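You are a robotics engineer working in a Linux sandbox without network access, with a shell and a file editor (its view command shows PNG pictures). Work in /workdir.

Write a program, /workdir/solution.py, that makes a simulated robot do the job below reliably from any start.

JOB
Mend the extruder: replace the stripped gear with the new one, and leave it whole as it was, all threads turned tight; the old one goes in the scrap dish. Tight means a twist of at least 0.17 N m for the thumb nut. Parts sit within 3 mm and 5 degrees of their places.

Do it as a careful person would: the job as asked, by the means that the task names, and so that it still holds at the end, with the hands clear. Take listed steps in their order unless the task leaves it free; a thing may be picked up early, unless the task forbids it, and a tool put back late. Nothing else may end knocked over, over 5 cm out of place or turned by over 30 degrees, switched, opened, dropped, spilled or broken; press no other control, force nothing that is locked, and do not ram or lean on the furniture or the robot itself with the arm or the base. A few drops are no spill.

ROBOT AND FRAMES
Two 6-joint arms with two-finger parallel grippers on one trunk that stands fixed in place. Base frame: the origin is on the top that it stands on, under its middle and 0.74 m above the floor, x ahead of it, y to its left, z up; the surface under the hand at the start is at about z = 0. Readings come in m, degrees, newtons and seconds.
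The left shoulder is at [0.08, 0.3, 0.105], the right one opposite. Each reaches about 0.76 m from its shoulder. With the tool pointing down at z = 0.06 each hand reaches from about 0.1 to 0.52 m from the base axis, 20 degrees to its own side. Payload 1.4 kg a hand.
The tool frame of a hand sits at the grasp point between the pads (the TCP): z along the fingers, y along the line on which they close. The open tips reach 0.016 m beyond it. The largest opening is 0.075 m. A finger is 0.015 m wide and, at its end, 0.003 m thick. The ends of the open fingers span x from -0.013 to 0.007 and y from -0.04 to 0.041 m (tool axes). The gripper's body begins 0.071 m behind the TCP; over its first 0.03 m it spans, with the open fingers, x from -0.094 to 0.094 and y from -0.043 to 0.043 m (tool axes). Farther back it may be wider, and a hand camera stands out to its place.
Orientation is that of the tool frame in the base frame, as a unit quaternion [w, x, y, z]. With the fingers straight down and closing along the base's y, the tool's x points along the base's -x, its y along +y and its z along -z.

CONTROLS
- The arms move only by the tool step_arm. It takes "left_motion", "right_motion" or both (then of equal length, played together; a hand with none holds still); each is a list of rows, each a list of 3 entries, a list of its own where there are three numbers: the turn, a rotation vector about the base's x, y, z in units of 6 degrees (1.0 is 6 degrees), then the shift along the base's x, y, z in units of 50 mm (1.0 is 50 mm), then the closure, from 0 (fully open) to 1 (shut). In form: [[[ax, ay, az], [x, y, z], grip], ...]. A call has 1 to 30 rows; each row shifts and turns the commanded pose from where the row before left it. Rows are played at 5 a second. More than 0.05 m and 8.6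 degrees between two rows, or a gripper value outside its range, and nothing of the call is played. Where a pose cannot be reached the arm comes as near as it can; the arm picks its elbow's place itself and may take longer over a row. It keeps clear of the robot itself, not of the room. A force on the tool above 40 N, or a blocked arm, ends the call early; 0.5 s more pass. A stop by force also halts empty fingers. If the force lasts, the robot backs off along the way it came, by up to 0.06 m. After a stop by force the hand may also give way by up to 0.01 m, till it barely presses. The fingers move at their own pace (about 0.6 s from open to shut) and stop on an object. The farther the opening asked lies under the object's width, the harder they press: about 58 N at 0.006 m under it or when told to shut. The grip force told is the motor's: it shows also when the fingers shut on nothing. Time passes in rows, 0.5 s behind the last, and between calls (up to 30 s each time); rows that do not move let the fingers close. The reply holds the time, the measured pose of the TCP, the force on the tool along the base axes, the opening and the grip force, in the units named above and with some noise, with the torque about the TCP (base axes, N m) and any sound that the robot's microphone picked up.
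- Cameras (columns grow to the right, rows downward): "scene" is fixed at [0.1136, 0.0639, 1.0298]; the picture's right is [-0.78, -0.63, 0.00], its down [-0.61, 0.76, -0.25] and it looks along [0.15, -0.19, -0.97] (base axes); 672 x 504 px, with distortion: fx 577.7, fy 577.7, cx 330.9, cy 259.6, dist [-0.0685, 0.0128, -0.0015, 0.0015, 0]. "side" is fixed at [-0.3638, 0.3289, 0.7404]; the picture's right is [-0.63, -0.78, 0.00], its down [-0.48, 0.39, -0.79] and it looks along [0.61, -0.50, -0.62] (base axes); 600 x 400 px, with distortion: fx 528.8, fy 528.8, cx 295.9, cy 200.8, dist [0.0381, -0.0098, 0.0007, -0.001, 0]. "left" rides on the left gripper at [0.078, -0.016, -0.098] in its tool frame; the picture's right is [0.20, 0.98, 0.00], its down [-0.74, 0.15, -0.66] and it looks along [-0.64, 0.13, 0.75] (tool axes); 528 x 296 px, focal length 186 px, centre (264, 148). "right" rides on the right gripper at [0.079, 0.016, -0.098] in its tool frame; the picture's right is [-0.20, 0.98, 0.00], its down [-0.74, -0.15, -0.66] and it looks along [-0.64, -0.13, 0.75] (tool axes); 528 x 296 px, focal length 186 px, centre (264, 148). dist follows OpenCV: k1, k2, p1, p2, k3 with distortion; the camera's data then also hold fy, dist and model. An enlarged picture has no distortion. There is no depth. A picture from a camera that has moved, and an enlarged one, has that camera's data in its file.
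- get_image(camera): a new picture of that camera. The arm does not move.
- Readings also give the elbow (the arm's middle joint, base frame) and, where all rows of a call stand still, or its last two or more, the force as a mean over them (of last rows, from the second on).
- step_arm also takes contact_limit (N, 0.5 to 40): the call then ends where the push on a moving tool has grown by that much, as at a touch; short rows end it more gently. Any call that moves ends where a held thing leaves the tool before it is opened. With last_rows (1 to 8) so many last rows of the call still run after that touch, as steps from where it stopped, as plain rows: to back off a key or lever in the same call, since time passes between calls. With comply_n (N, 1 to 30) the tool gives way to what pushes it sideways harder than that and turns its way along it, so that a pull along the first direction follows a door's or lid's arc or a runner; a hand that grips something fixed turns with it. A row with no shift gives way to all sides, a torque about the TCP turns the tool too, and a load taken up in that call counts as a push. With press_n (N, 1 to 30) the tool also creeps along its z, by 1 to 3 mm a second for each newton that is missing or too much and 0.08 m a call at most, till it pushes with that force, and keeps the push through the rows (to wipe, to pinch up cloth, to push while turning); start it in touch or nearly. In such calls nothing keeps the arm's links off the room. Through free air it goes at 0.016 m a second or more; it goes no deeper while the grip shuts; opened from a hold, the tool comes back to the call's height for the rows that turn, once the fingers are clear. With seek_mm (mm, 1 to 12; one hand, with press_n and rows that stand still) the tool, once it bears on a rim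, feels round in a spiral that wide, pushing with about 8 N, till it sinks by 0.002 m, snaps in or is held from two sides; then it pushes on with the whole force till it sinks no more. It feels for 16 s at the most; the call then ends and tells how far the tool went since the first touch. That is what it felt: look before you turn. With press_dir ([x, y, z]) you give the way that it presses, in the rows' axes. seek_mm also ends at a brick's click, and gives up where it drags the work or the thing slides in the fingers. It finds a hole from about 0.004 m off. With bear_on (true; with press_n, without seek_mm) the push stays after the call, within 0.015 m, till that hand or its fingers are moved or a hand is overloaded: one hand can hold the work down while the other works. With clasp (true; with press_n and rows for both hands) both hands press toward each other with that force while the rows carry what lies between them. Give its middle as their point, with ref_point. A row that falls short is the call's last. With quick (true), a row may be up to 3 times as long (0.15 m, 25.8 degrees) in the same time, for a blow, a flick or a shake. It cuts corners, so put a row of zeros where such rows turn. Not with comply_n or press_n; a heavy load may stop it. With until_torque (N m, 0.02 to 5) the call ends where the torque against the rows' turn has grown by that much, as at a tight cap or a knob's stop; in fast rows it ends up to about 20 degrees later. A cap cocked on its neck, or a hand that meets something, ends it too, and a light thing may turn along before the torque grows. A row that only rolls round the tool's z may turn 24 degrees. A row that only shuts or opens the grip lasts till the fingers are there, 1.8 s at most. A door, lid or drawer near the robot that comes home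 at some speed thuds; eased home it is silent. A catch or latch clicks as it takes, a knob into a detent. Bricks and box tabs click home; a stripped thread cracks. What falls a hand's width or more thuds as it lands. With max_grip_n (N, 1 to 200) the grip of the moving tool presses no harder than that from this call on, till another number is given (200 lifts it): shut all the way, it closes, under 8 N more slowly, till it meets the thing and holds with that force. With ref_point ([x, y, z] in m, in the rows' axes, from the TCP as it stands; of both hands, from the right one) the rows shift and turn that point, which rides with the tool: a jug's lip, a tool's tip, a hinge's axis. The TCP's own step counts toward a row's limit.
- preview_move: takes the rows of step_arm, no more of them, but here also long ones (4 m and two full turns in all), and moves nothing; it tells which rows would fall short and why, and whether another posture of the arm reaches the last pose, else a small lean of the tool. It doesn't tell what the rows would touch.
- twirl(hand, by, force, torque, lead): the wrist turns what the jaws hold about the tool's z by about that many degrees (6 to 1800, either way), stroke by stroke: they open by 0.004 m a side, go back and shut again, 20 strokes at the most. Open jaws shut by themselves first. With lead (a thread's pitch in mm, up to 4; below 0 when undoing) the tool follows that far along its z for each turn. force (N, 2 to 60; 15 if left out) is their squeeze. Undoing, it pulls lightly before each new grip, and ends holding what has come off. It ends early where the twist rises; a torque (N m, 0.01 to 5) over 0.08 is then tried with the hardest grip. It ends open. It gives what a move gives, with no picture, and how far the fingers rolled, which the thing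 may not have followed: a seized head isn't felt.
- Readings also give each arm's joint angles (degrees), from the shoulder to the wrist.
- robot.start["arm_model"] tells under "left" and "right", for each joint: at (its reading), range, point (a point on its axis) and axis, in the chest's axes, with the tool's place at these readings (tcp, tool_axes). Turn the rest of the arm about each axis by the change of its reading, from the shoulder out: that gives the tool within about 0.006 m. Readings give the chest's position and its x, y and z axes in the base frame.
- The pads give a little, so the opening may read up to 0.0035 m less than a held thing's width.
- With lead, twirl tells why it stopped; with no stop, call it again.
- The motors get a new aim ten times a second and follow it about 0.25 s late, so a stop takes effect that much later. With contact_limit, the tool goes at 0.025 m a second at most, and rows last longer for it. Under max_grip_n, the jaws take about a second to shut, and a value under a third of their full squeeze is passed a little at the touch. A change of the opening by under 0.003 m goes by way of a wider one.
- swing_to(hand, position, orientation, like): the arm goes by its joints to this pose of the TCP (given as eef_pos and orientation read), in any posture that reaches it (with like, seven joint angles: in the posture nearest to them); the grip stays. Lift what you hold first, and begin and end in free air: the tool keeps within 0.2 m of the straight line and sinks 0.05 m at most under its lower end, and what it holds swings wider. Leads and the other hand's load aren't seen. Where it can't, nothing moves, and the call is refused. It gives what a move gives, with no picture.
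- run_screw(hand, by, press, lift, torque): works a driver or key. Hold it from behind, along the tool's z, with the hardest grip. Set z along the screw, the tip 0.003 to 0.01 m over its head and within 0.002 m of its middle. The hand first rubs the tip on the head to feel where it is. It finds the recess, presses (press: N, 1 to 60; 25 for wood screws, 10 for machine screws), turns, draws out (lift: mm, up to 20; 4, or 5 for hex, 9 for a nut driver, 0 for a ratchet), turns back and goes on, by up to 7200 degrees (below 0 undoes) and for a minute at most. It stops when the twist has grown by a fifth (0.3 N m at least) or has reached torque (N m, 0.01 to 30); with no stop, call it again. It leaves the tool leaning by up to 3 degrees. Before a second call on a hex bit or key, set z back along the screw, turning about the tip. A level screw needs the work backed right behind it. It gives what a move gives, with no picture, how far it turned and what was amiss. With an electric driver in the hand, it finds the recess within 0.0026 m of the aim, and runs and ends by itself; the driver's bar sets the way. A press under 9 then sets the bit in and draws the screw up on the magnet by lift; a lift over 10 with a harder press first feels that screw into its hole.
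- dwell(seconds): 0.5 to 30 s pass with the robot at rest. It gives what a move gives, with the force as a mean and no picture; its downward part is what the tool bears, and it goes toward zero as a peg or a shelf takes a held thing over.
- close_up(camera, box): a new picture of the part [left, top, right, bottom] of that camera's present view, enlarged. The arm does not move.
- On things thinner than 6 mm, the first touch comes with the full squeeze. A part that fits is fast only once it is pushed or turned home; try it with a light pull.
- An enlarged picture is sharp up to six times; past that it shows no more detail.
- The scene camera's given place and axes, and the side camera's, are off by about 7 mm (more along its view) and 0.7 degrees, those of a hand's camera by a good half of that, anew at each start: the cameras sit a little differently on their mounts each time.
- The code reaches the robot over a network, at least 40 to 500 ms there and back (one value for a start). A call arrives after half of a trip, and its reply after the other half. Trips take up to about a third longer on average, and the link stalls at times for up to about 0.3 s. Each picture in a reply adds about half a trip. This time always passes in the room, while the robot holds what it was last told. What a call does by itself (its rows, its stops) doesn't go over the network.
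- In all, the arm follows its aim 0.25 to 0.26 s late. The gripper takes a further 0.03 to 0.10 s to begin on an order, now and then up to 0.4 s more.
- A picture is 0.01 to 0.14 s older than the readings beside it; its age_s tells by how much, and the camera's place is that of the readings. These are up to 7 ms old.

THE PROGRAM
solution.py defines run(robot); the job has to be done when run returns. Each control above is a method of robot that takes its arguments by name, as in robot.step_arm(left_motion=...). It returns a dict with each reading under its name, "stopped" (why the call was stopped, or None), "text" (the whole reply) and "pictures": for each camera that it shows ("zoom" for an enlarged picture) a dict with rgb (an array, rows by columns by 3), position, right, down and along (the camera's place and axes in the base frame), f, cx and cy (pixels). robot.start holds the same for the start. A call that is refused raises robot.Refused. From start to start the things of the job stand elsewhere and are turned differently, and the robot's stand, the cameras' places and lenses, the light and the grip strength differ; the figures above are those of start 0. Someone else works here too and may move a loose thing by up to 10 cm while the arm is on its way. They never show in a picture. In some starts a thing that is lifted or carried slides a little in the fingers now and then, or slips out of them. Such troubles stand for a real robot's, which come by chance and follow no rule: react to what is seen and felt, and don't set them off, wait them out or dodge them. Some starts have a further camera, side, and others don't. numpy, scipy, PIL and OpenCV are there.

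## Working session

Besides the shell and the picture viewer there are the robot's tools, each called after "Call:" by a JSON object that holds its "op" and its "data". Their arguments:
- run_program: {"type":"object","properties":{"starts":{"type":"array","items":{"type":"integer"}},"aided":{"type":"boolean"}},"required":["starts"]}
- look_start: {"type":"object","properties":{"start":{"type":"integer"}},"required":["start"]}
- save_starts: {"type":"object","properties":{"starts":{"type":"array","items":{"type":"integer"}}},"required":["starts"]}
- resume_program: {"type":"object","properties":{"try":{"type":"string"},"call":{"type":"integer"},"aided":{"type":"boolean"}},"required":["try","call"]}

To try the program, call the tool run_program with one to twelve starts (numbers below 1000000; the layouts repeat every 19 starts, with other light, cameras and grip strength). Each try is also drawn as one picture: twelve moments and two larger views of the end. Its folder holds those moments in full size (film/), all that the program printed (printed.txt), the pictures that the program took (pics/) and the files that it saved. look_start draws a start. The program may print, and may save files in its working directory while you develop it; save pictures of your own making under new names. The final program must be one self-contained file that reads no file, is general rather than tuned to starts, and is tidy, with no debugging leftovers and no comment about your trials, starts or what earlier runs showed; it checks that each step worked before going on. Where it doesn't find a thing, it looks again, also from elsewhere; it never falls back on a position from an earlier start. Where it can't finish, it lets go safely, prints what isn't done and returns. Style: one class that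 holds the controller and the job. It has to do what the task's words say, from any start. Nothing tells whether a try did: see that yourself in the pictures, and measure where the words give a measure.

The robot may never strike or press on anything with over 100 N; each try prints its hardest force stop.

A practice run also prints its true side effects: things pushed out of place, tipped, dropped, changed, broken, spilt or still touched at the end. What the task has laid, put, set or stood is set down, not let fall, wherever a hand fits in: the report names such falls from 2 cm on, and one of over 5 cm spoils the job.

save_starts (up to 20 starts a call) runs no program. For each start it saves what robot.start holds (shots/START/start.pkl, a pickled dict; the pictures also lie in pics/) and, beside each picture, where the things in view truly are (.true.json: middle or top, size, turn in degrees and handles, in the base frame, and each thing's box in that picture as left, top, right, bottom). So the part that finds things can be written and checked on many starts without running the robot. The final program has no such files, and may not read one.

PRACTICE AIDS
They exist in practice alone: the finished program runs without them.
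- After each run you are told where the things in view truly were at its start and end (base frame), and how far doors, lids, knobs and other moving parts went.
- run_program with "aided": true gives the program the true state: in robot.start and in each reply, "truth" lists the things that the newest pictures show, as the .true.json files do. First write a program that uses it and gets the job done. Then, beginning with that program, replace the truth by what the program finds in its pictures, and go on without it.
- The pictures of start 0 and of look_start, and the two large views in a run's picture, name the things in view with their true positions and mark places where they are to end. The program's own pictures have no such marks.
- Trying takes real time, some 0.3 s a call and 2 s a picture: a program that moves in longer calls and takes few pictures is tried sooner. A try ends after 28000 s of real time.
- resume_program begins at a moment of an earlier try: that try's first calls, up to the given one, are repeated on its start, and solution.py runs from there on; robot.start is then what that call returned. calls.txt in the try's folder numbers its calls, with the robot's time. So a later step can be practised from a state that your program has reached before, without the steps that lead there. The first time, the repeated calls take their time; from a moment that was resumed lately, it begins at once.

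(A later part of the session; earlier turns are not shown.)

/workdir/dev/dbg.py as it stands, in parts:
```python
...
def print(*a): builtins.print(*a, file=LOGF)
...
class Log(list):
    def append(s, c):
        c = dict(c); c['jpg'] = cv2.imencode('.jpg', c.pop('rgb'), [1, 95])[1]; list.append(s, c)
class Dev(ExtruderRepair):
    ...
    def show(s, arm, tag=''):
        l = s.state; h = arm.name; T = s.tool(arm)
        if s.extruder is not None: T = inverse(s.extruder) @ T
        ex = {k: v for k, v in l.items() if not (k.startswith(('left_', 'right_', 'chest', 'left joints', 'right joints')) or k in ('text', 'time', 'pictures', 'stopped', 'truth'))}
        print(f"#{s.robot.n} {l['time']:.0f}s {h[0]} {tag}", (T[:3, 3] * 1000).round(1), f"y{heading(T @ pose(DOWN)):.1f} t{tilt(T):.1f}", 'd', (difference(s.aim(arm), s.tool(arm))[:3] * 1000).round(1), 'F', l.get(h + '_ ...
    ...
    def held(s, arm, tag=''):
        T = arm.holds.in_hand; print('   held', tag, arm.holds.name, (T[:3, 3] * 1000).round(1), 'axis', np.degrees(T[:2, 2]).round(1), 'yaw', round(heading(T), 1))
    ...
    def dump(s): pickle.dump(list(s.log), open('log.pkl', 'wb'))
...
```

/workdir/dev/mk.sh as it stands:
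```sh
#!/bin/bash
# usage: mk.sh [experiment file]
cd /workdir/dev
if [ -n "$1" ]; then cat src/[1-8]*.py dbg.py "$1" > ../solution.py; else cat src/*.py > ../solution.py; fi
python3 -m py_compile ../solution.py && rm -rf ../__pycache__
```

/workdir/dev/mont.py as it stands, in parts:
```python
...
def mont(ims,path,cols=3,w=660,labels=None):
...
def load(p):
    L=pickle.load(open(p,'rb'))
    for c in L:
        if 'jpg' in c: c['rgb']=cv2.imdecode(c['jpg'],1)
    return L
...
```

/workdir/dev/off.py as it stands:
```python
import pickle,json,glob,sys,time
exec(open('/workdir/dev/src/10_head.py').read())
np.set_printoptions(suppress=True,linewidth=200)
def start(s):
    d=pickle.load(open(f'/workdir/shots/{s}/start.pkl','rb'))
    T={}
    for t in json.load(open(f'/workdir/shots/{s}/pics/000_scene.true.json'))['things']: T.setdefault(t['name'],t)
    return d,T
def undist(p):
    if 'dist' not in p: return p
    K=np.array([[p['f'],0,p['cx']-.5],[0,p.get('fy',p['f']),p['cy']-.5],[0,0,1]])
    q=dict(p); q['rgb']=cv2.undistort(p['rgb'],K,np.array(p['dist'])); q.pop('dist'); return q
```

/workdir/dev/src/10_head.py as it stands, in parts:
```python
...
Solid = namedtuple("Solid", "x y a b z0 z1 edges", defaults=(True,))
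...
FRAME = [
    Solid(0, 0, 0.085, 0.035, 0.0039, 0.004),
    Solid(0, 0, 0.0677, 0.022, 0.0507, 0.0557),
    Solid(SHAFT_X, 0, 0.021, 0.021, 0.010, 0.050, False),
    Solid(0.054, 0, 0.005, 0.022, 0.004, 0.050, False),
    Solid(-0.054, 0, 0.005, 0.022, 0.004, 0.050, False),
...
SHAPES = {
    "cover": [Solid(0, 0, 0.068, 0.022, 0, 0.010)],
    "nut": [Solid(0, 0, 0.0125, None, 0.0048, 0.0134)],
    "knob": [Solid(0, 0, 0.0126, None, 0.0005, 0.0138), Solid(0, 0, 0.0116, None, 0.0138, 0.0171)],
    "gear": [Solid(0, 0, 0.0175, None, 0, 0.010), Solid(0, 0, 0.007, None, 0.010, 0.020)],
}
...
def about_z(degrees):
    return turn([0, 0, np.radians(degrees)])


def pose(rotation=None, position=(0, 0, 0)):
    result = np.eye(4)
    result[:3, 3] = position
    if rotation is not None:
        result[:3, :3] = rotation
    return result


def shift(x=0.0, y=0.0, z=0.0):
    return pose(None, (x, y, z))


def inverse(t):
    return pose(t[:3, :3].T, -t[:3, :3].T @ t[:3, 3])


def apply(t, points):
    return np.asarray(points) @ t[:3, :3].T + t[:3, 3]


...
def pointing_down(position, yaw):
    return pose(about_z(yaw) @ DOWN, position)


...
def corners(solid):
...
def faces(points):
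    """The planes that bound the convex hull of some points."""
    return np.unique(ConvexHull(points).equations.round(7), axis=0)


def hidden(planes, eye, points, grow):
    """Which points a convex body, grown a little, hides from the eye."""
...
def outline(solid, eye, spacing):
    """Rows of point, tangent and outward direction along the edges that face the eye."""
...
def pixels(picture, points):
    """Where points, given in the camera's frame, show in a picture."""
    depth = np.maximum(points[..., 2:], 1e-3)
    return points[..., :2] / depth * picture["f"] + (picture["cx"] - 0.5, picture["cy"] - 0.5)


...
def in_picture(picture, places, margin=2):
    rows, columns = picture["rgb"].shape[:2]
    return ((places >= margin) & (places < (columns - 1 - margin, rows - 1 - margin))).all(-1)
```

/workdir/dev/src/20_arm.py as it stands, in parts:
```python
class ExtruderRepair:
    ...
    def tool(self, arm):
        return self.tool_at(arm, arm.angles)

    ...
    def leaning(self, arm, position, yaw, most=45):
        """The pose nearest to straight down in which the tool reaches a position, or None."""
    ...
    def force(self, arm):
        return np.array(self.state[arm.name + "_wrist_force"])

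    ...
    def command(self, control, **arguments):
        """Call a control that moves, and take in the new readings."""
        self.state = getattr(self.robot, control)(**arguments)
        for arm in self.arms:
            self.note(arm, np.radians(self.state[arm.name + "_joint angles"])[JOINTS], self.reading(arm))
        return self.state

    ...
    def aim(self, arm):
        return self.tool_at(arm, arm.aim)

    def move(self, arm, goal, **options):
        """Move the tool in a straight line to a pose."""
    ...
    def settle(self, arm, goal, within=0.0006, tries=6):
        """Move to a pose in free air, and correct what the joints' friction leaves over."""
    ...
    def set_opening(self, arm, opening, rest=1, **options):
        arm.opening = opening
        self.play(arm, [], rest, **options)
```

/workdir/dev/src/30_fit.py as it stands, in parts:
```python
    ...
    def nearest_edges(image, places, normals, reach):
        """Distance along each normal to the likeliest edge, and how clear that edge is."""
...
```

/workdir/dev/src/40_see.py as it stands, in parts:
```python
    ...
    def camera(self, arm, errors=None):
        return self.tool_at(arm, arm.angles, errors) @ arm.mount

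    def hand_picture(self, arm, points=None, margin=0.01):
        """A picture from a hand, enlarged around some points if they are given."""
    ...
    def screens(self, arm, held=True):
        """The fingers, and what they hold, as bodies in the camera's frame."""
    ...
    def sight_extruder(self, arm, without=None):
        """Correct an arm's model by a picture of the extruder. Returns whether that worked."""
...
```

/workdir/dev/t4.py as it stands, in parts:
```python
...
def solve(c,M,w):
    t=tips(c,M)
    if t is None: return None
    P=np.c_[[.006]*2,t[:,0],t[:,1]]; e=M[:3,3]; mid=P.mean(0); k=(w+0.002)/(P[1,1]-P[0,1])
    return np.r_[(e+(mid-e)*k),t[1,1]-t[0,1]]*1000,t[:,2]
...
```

View /tmp/m1.png

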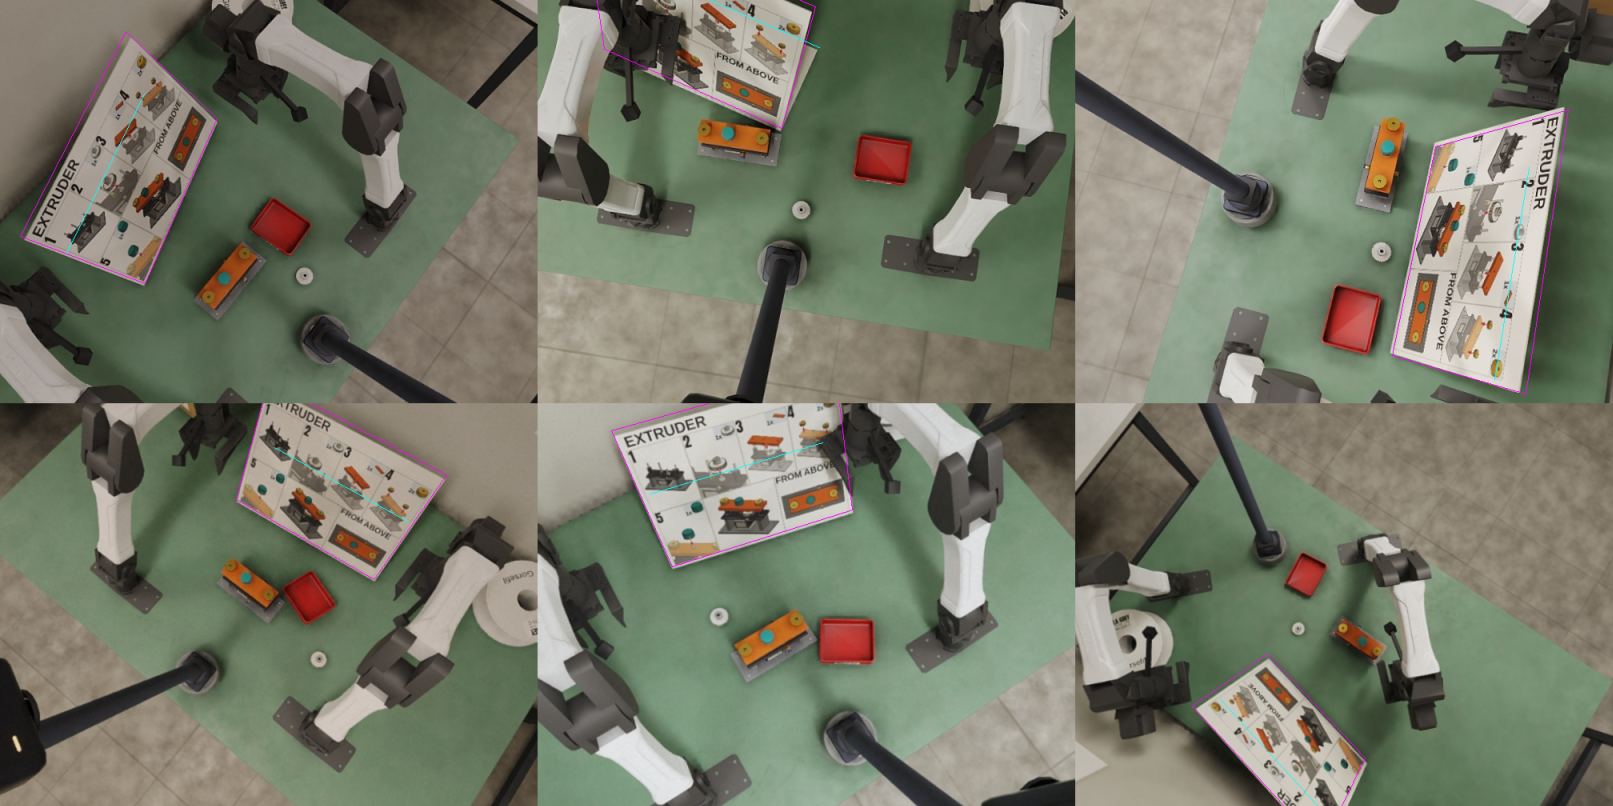

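```bash
cd /workdir/dev; cat > e6.py <<'E'
def run(robot):
    j=Dev(robot,'/workdir/runs/013_start57/ck_open.pkl'); j.loud=True
    try: go(j)
    except Exception:
        import traceback; print(traceback.format_exc()[-900:])
    finally: j.dump()
def go(j):
    a=j.arms[0]; E=j.extruder; j.command('dwell',seconds=.5); a.aim=a.angles; j.show(a)
    def look(points,tag,m=.006):
        c=j.hand_picture(a,points,m); j.log.append(dict(c,tag=tag,cam=j.camera(a),scr=j.screens(a,False),tool=j.tool(a)))
    G=lambda T: apply(T,np.vstack([corners(s) for s in SHAPES['gear']]))
    p=j.parts['stripped gear']
    for yaw,dx,z in ((-90,0,.135),(-30,0,.135),(30,0,.135),(-120,.02,.15)):
        j.move(a,j.leaning(a,[.235+dx,.015,z],yaw)); j.sight_extruder(a); look(G(E@p.seat),'old')
    a.opening=.03; c=apply(E@p.seat,[0,0,.0275])
    j.settle(a,pointing_down(c+[0,0,.035],-90),.001); j.sight_extruder(a); j.settle(a,pointing_down(c+[0,0,.015],-90)); j.sight_extruder(a); look(G(E@p.seat),'old')
    j.settle(a,pointing_down(c,-90)); j.sight_extruder(a); look(G(E@p.seat),'old'); j.show(a,'at gear')
    j.set_opening(a,0,rest=2); j.show(a,'shut'); p.mounted=False; a.holds=p; p.in_hand=inverse(j.tool(a))@E@p.seat; j.held(a)
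    for i in range(6):
        j.move(a,shift(0,0,.005)@j.aim(a),touching=True); j.show(a,'pull')
    j.move(a,shift(0,0,.03)@j.aim(a)); j.sight_extruder(a); look(G(j.tool(a)@p.in_hand),'held'); look(G(E@p.seat),'axle')
    j.move(a,j.leaning(a,[.22,-.133,.14],-60)); j.move(a,j.leaning(a,[.222,-.133,.07],-20)); j.show(a,'over dish'); look([[.15,-.2,0],[.3,-.06,0],[.15,-.06,0],[.3,-.2,0]],'dish')
    j.settle(a,pointing_down([.222,-.133,.04],-20),.002)
    for i in range(10):
        j.move(a,shift(0,0,-.002)@j.aim(a),touching=True); j.show(a,'down')
        if j.force(a)[2]>4: break
    j.set_opening(a,.03); a.holds=None; j.move(a,pointing_down([.222,-.133,.07],-20)); look([[.15,-.2,0],[.3,-.06,0],[.15,-.06,0],[.3,-.2,0]],'dish')
    T=shift(.113,-.08,0)
    for yaw,z in ((-30,.08),(-80,.06),(-80,.045)):
        j.move(a,pointing_down([.113,-.08,z],yaw)); j.show(a); look(G(T),'new',.012)
    j.move(a,j.leaning(a,[.113,-.08,.15],-80))
    for yaw,dx,z in ((-90,0,.15),(-30,0,.135),(30,0,.135)):
        j.move(a,j.leaning(a,[.235+dx,.015,z],yaw)); j.sight_extruder(a); look(G(E@p.seat),'axle')
E
./mk.sh e6.py
```

```text
(no output)
```

Call:
{"op": "resume_program", "data": {"try": "013_start57", "call": 193}}

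```text
start 57: the program ran to its end; ended at 487 s after 45 calls; force stops 0; side effects: none; picture: runs/015_start57/film.png
truly, at the start (base frame, m): new gear middle [0.113, -0.08, 0.01], turned -165.0 degrees; extruder cover middle [0.235, 0.03, 0.087], turned -90.0 degrees; thumb nut middle [0.235, 0.086, 0.099], turned -90.0 degrees; thumb nut middle [0.235, -0.026, 0.099], turned -90.0 degrees; feed knob middle [0.235, 0.039, 0.103], turned -90.0 degrees; stripped gear middle [0.235, 0.015, 0.069], turned -90.0 degrees; scrap top [0.222, -0.133, 0.004], turned -176.0 degrees; scrap dish middle [0.222, -0.133, 0.013], turned -176.0 degrees; leaflet middle [0.531, -0.01, 0.133], turned -72.0 degrees; filament spool middle [0.615, -0.51, 0.033], turned 144.0 degrees; stock carton middle [0.615, 0.55, 0.055], turned -95.0 degrees
truly, at the end (base frame, m): new gear middle [0.113, -0.08, 0.01], turned -165.0 degrees; extruder cover middle [0.362, 0.329, 0.005], turned -60.0 degrees; thumb nut middle [0.243, 0.198, 0.007], turned -7.0 degrees; thumb nut middle [0.301, 0.179, 0.007], turned 109.0 degrees; feed knob middle [0.299, 0.249, 0.009], turned -80.0 degrees; stripped gear middle [0.224, -0.13, 0.014], turned -20.0 degrees; scrap top [0.222, -0.133, 0.004], turned -176.0 degrees; scrap dish middle [0.222, -0.133, 0.013], turned -176.0 degrees; leaflet middle [0.531, -0.01, 0.133], turned -72.0 degrees; filament spool middle [0.615, -0.51, 0.033], turned 144.0 degrees
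```

```bash
cd /workdir/dev; cut -c1-135 ../runs/015_start57/log.txt | grep -v settle | head -48; python3 - <<'E'
from mont import *
L=load('/workdir/runs/015_start57/log.pkl')
I=[i for i,c in enumerate(L) if c['tag'] in ('old','held','axle','dish','new')]; print([(i,L[i]['tag']) for i in I])
pick=[I[k] for k in (1,3,5,6,7,9,10,12,14)]
mont([L[i]['rgb'][:,:,::-1] for i in pick],'/tmp/m1.png',3,560,[f"{i} {L[i]['tag']}" for i in pick])
E
```

```text
#194 428s l  [  4.6  -1.4 136.3] y120.2 t0.4 d [0. 0. 0.] F [1.38, -1.81, 0.83] Tz -0.01 w 0.0751 0.0  
   fit[0] #196 n9 sh0.84 281 step [-0.6 -0.6  1.2] [-0.1  0.  -0.2]
   fit[2] #199 n9 sh0.89 420 step [ 0.2  1.  -0.5] [ 0.1 -0.   0.2]
   fit[4] #202 n9 sh0.89 445 step [ 0.9  0.2 -1. ] [-0.   0.   0.1]
   fit[6] #205 n9 sh0.85 363 step [1.  0.9 2. ] [ 0.4 -0.2 -0.3]
   fit[8] #210 n9 sh0.77 265 step [-1.  -0.4  0.2] [-0.   0.1 -0. ]
   fit[9] #213 n9 sh0.80 181 step [-0.  -0.4 -0.2] [-0.1 -0.   0.1]
   fit[11] #217 n9 sh0.82 162 step [-0.4 -0.  -0.1] [-0.   0.1  0.1]
#218 461s l at gear [14.8  0.8 86.5] y0.0 t0.2 d [-0.6 -0.6 -0.1] F [0.13, -0.49, 0.65] Tz -0.01 w 0.0307 0.0  
#219 463s l shut [15.2 -0.3 85.9] y0.1 t0.2 d [ 0.5 -0.2  0.5] F [-1.54, 1.5, 1.2] Tz 0.02 w 0.0144 57.9  
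   held  stripped gear [ 0.2  0.4 26.9] axis [ 0.1 -0.2] yaw -179.9
#220 464s l pull [15.3 -0.3 90.7] y0.1 t0.3 d [ 0.5 -0.   0.7] F [-2.01, 2.4, -1.5] Tz 0.01 w 0.0144 57.8  
#221 465s l pull [15.3 -0.4 94.6] y0.0 t0.3 d [0.5 0.1 1.7] F [-0.9, 2.51, -0.94] Tz 0.04 w 0.0144 57.9  
#222 467s l pull [ 15.7  -0.4 100.1] y0.0 t0.4 d [0.5 0.4 1.2] F [-1.41, 2.04, -0.88] Tz -0.02 w 0.0144 58.1  
#223 468s l pull [ 15.4  -0.3 104.8] y0.1 t0.4 d [0.4 0.1 1.5] F [-1.17, 2.49, -0.99] Tz -0.02 w 0.0144 57.7  
#224 469s l pull [ 16.6   1.  108.9] y0.1 t0.2 d [-0.9  1.3  2.4] F [-1.2, 1.39, -1.04] Tz 0.01 w 0.0144 58.0  
#225 471s l pull [ 17.4   0.7 114.4] y-0.0 t0.3 d [-0.6  2.1  1.9] F [-0.93, 0.74, -1.01] Tz -0.01 w 0.0144 58.1  
   fit[13] #227 n7 sh0.92 240 step [-1.  -0.3  0. ] [-0.1  0.1 -0.2]
#231 479s l over dish [162.5 -12.4  71.6] y69.8 t3.2 d [0. 0. 0.] F [-1.11, 2.19, -0.06] Tz -0.04 w 0.0144 58.1  
#234 482s l down [161.3 -12.5  35.8] y70.2 t0.6 d [-0.2 -0.8  1.9] F [0.29, -1.5, 0.75] Tz -0.03 w 0.0144 57.8  
#235 483s l down [161.5 -12.5  34.1] y70.3 t0.6 d [-0.3 -0.6  1.6] F [0.41, -1.26, 0.24] Tz -0.01 w 0.0144 57.5  
#236 484s l down [161.6 -12.9  33.4] y70.3 t0.5 d [ 0.1 -0.5  0.3] F [1.46, -1.53, 3.87] Tz -0.02 w 0.0144 57.5  
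#237 486s l down [161.7 -13.4  33. ] y70.3 t0.6 d [ 0.6 -0.4 -1.3] F [2.1, -3.22, 6.77] Tz 0.01 w 0.0144 58.0  
Traceback (most recent call last):
  File "solution.py", line 648, in run
    try: go(j)
         ~~^^^
  File "solution.py", line 672, in go
    j.set_opening(a,.03); a.holds=None; j.move(a,pointing_down([.222,-.133,.07],-20)); look([[.15,-.2,0],[.3,-.06,0],[.15,-.06,0],[.3,-
                                        ~~~~~~^^^^^^^^^^^^^^^^^^^^^^^^^^^^^^^^^^^^^^^
  File "solution.py", line 365, in move
    raise Trouble(f"the {arm.name} hand does not reach {goal[:3, 3].round(3)}")
<run_path>.Trouble: the left hand does not reach [ 0.222 -0.133  0.07 ]

[(1, 'old'), (3, 'old'), (5, 'old'), (7, 'old'), (10, 'old'), (12, 'old'), (14, 'held'), (15, 'axle'), (16, 'dish')]Traceback (most recent call last):
  File "<stdin>", line 4, in <module>
IndexError: list index out of range
```

View /tmp/m1.png

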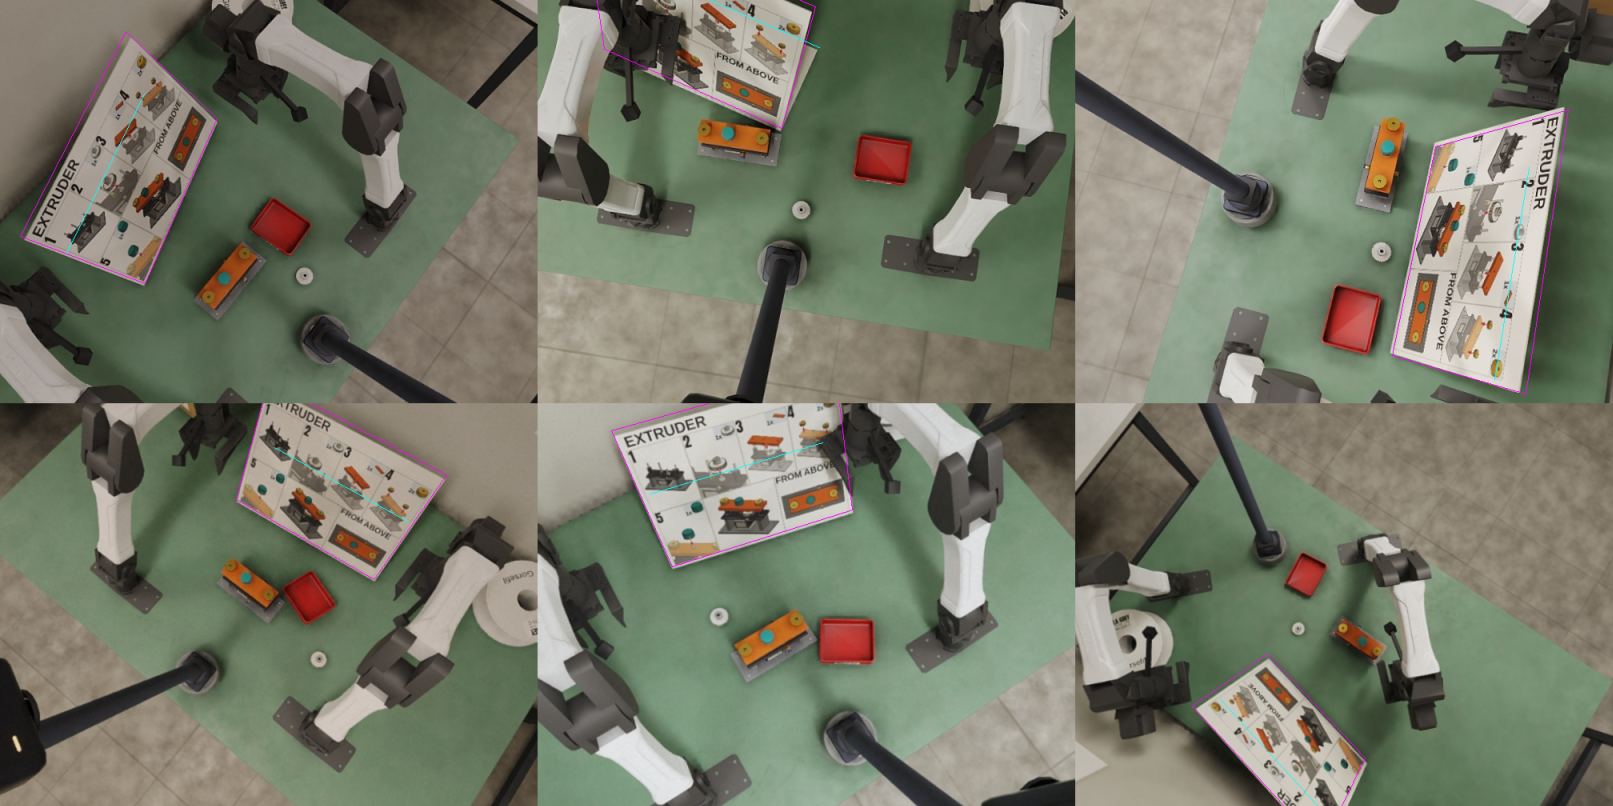

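```bash
cd /workdir/dev; python3 - <<'E'
from mont import *
L=load('/workdir/runs/015_start57/log.pkl')
pick=[2,3,5,7,11,12,14,15,16]
def dr(c):
    im=c['rgb'][:,:,::-1].copy()
    for u in c.get('edges',[]): cv2.circle(im,(int(u[0]+.5),int(u[1]+.5)),1,(255,0,255),-1)
    return im
mont([dr(L[i]) for i in pick],'/tmp/m1.png',3,560,[f"{i} {L[i]['tag']}" for i in pick])
E
```

```text
(no output)
```

View /tmp/m1.png

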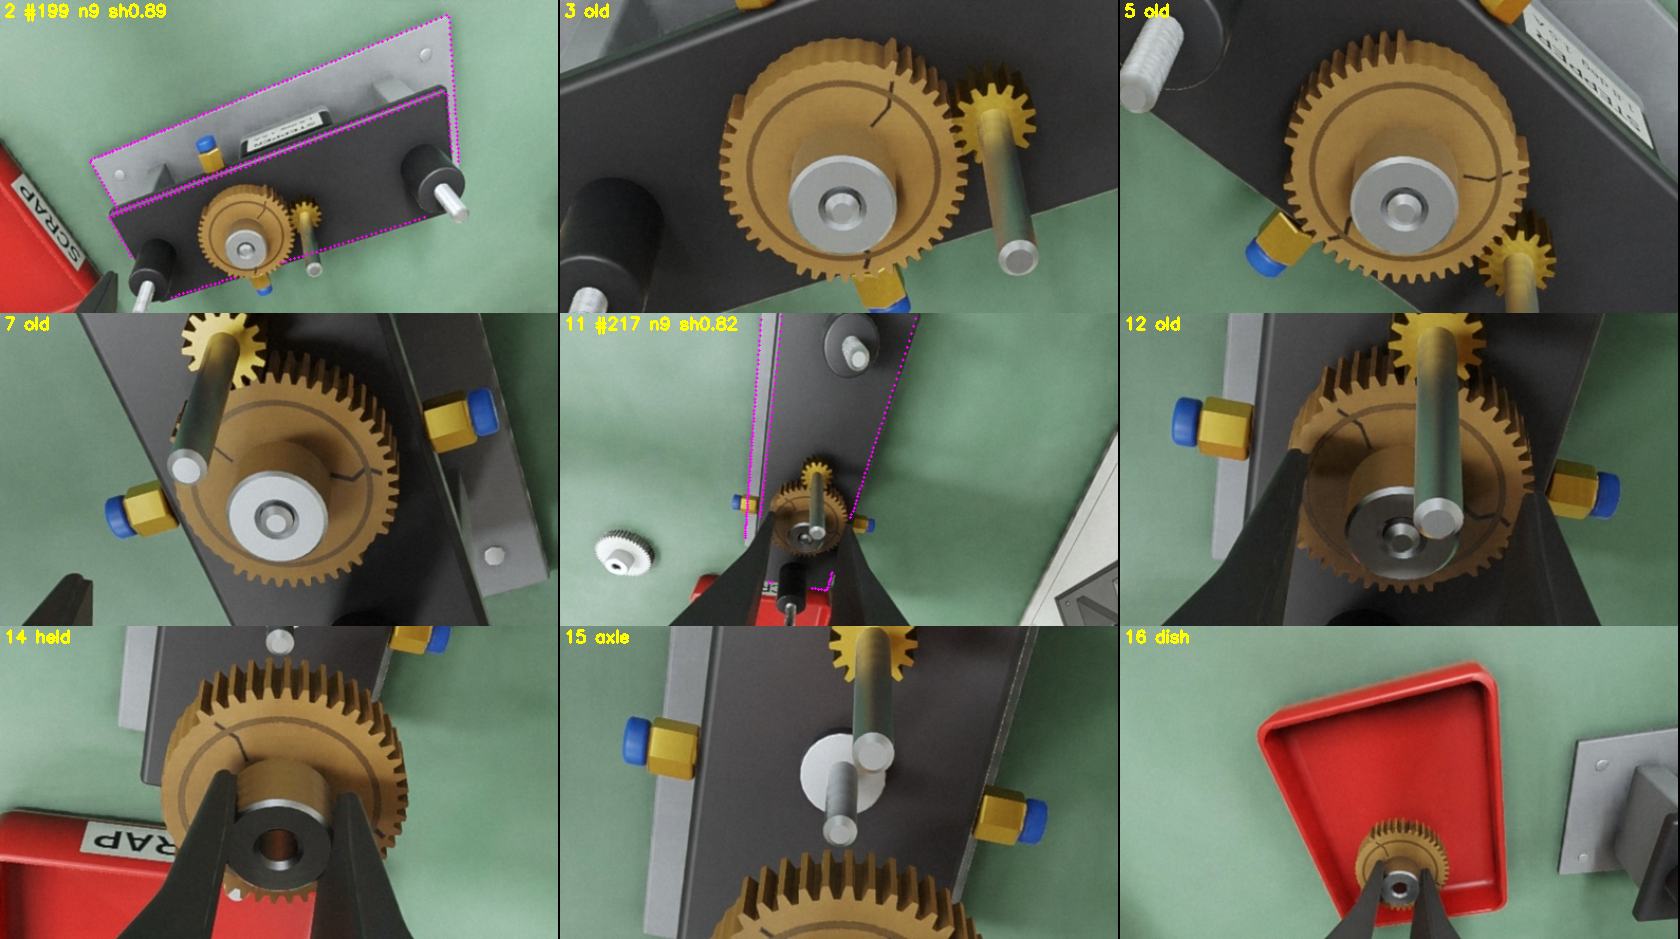

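```bash
cd /workdir/dev; cat > t8.py <<'E'
from off import *
from mont import load
exec(open('src/20_arm.py').read()+open('src/30_fit.py').read())
J=ExtruderRepair
L=load('/workdir/runs/015_start57/log.pkl'); E=pose(about_z(-90),[.235,.03,0])
def zof(c,u,xy,T=None):
    C=inverse(E)@c['cam'] if T is None else inverse(T); u=np.array(u)/1.0606
    d=C[:3,:3]@np.r_[(u-[c['cx'],c['cy']])/c['f'],1]; o=C[:3,3]
    t=np.dot(np.array(xy)-o[:2],d[:2])/np.dot(d[:2],d[:2]); return ((o+t*d)*1000).round(1)
print('shaft',zof(L[3],(458,257),(-.009,0)),zof(L[7],(187,154),(-.009,0)),zof(L[15],(313,126),(-.009,0)))
print('hub',zof(L[3],(282,204),(.015,0)),zof(L[7],(277,204),(.015,0)),zof(L[5],(283,205),(.015,0)))
print('axle',zof(L[3],(282,208),(.015,0)),zof(L[15],(280,205),(.015,0)),'washer',zof(L[15],(282,147),(.015,0)))
print('stud',zof(L[5],(21,92),(.056,0)),zof(L[2],(459,213),(-.056,0),L[2]['pose']),'post',zof(L[2],(441,189),(-.056,0),L[2]['pose']))
def refine(views,solids,k,free='azZ',name=''):
    for reach in (4,3,2,2,1.5):
        A=[];b=[];W=[]
        s=solids[k]
        for c,T,scr in views:
            only=[x._replace(edges=(i==k)) for i,x in enumerate(solids)]
            eye=inverse(T)[:3,3]; rows=outline(s,eye,.0006)
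            for i,x in enumerate(solids):
                if i!=k: rows=rows[~hidden(faces(corners(x)),eye,rows[:,:3],.0005)]
            for sc in scr: rows=rows[~hidden(sc,np.zeros(3),apply(T,rows[:,:3]),.001)]
            P=lambda p: pixels(c,apply(T,p))
            rows=rows[in_picture(c,P(rows[:,:3]))]
            if len(rows)<5: continue
            p=rows[:,:3]; u=P(p); m=lambda d:(P(p+1e-5*d)-u)/1e-5
            t=m(rows[:,3:6]); n=t[:,::-1]*(1,-1)/np.linalg.norm(t,axis=1,keepdims=True)
            unit=max(1,c['f']/600); im=cv2.GaussianBlur(c['rgb'].astype(np.float32),(0,0),.8)
            d,cl=J.nearest_edges(im,u,n,reach*unit); dz=(m(np.array([0,0,1.]))*n).sum(1)
            A.append(np.c_[(m(rows[:,6:9]*[1,1,0])*n).sum(1),dz*(rows[:,8]<0),dz*(rows[:,8]>0)]/unit); b.append(d/unit); W.append(cl)
        A=np.vstack(A)*[x in free for x in 'azZ'];b=np.concatenate(b);W=np.concatenate(W); x=np.zeros(3)
        for _ in range(6):
            w=W/(1+((b-A@x)/(.35*reach))**2)**2; x=np.linalg.solve(A.T@(A*w[:,None])+np.eye(3)*1e6,A.T@(w*b))
        solids[k]=s._replace(a=s.a+x[0],z0=s.z0+x[1],z1=s.z1+x[2])
    s=solids[k]; print(name,k,(np.array([s.a,s.z0,s.z1])*1000).round(2),'share',np.mean((abs(b-A@x)<1.2)&(W>.15)).round(2),len(b))
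if __name__=='__main__':
    V=[(c,c['pose'],c['fit'][3]) for c in L if 'fit' in c]+[(c,inverse(c['cam'])@E,c['scr']) for c in L if c['tag'] in('old','axle')]
    S=list(FRAME)+[Solid(-.009,0,.0025,None,.069,.106),Solid(-.056,0,.0025,None,.082,.102),Solid(.056,0,.0025,None,.082,.102),Solid(.015,0,.0175,None,.059,.069),Solid(.015,0,.0075,None,.069,.079)]
    refine(V,S,5,'aZz');refine(V,S,6,'aZz');refine(V,S,7,'aZ');refine(V,S,8,'aZ');refine(V,S,9,'aZ')
    Vg=[(c,inverse(c['cam'])@E,c['scr']) for c in L if c['tag']=='old']
    refine(Vg,S,10);refine(Vg,S,11)
    Va=[(c,inverse(c['cam'])@E,c['scr']) for c in L if c['tag']=='axle']
    S=S[:10]+[Solid(.015,0,.007,None,.0585,.059),Solid(.015,0,.0025,None,.059,.077)]
    refine(Va,S,10,'aZ');refine(Va,S,11,'aZ')
    V=[]
    for r in ('012_start0','012_start19','013_start0','013_start19','013_start38','013_start57','013_start95'):
        V+=[(c,c['pose'],c['fit'][3]) for c in load(f'/workdir/runs/{r}/log.pkl')[:5] if 'fit' in c and len(c['fit'][0])==14]
    S=[Solid(*s) for s in V[0][0]['fit'][0]]
    for k in (7,8,9,10): print(S[k]); refine(V,S,k)
E
python3 t8.py
```

```text
shaft [ -9.1   0.  106.7] [ -9.1  -0.1 106.1] [ -8.9  -0.4 106.5]
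hub [15.  0. 77.] [14.9 -0.2 77.1] [15.2  0.1 77.9]
axle [15.   0.  78.3] [15.1 -0.4 78.7] washer [15.1 -0.5 57.6]
stud [ 55.2  -0.1 101.3] [-56.   -0.   99.3] post [-56.3  -0.1  79.8]
 5 [ 7.77 56.24 81.42] share 0.82 1607
 6 [ 7.74 56.82 81.93] share 0.84 1018
 7 [  2.41  69.   106.77] share 0.79 2339
 8 [  2.44  82.   101.39] share 0.65 679
 9 [  2.42  82.   102.92] share 0.86 545
 10 [17.75 59.02 67.82] share 0.64 1542
 11 [ 7.74 66.55 78.9 ] share 0.78 664
 10 [ 7.06 58.5  58.98] share 1.0 67
 11 [ 2.28 59.   78.5 ] share 0.9 100
Solid(x=np.float64(-0.009), y=0, a=0.0126, b=None, z0=np.float64(0.0945), z1=np.float64(0.1078), edges=True)
 7 [ 12.57  94.66 107.58] share 0.89 5229
Solid(x=np.float64(-0.009), y=0, a=0.0116, b=None, z0=np.float64(0.1078), z1=np.float64(0.1111), edges=True)
 8 [ 11.53 107.18 111.16] share 0.77 5148
Solid(x=np.float64(-0.056), y=0, a=0.0125, b=None, z0=np.float64(0.0968), z1=np.float64(0.1054), edges=True)
 9 [ 12.56  97.16 105.43] share 0.92 7625
Solid(x=np.float64(0.056), y=0, a=0.0125, b=None, z0=np.float64(0.0968), z1=np.float64(0.1054), edges=True)
 10 [ 12.54  96.67 105.34] share 0.95 5871
```

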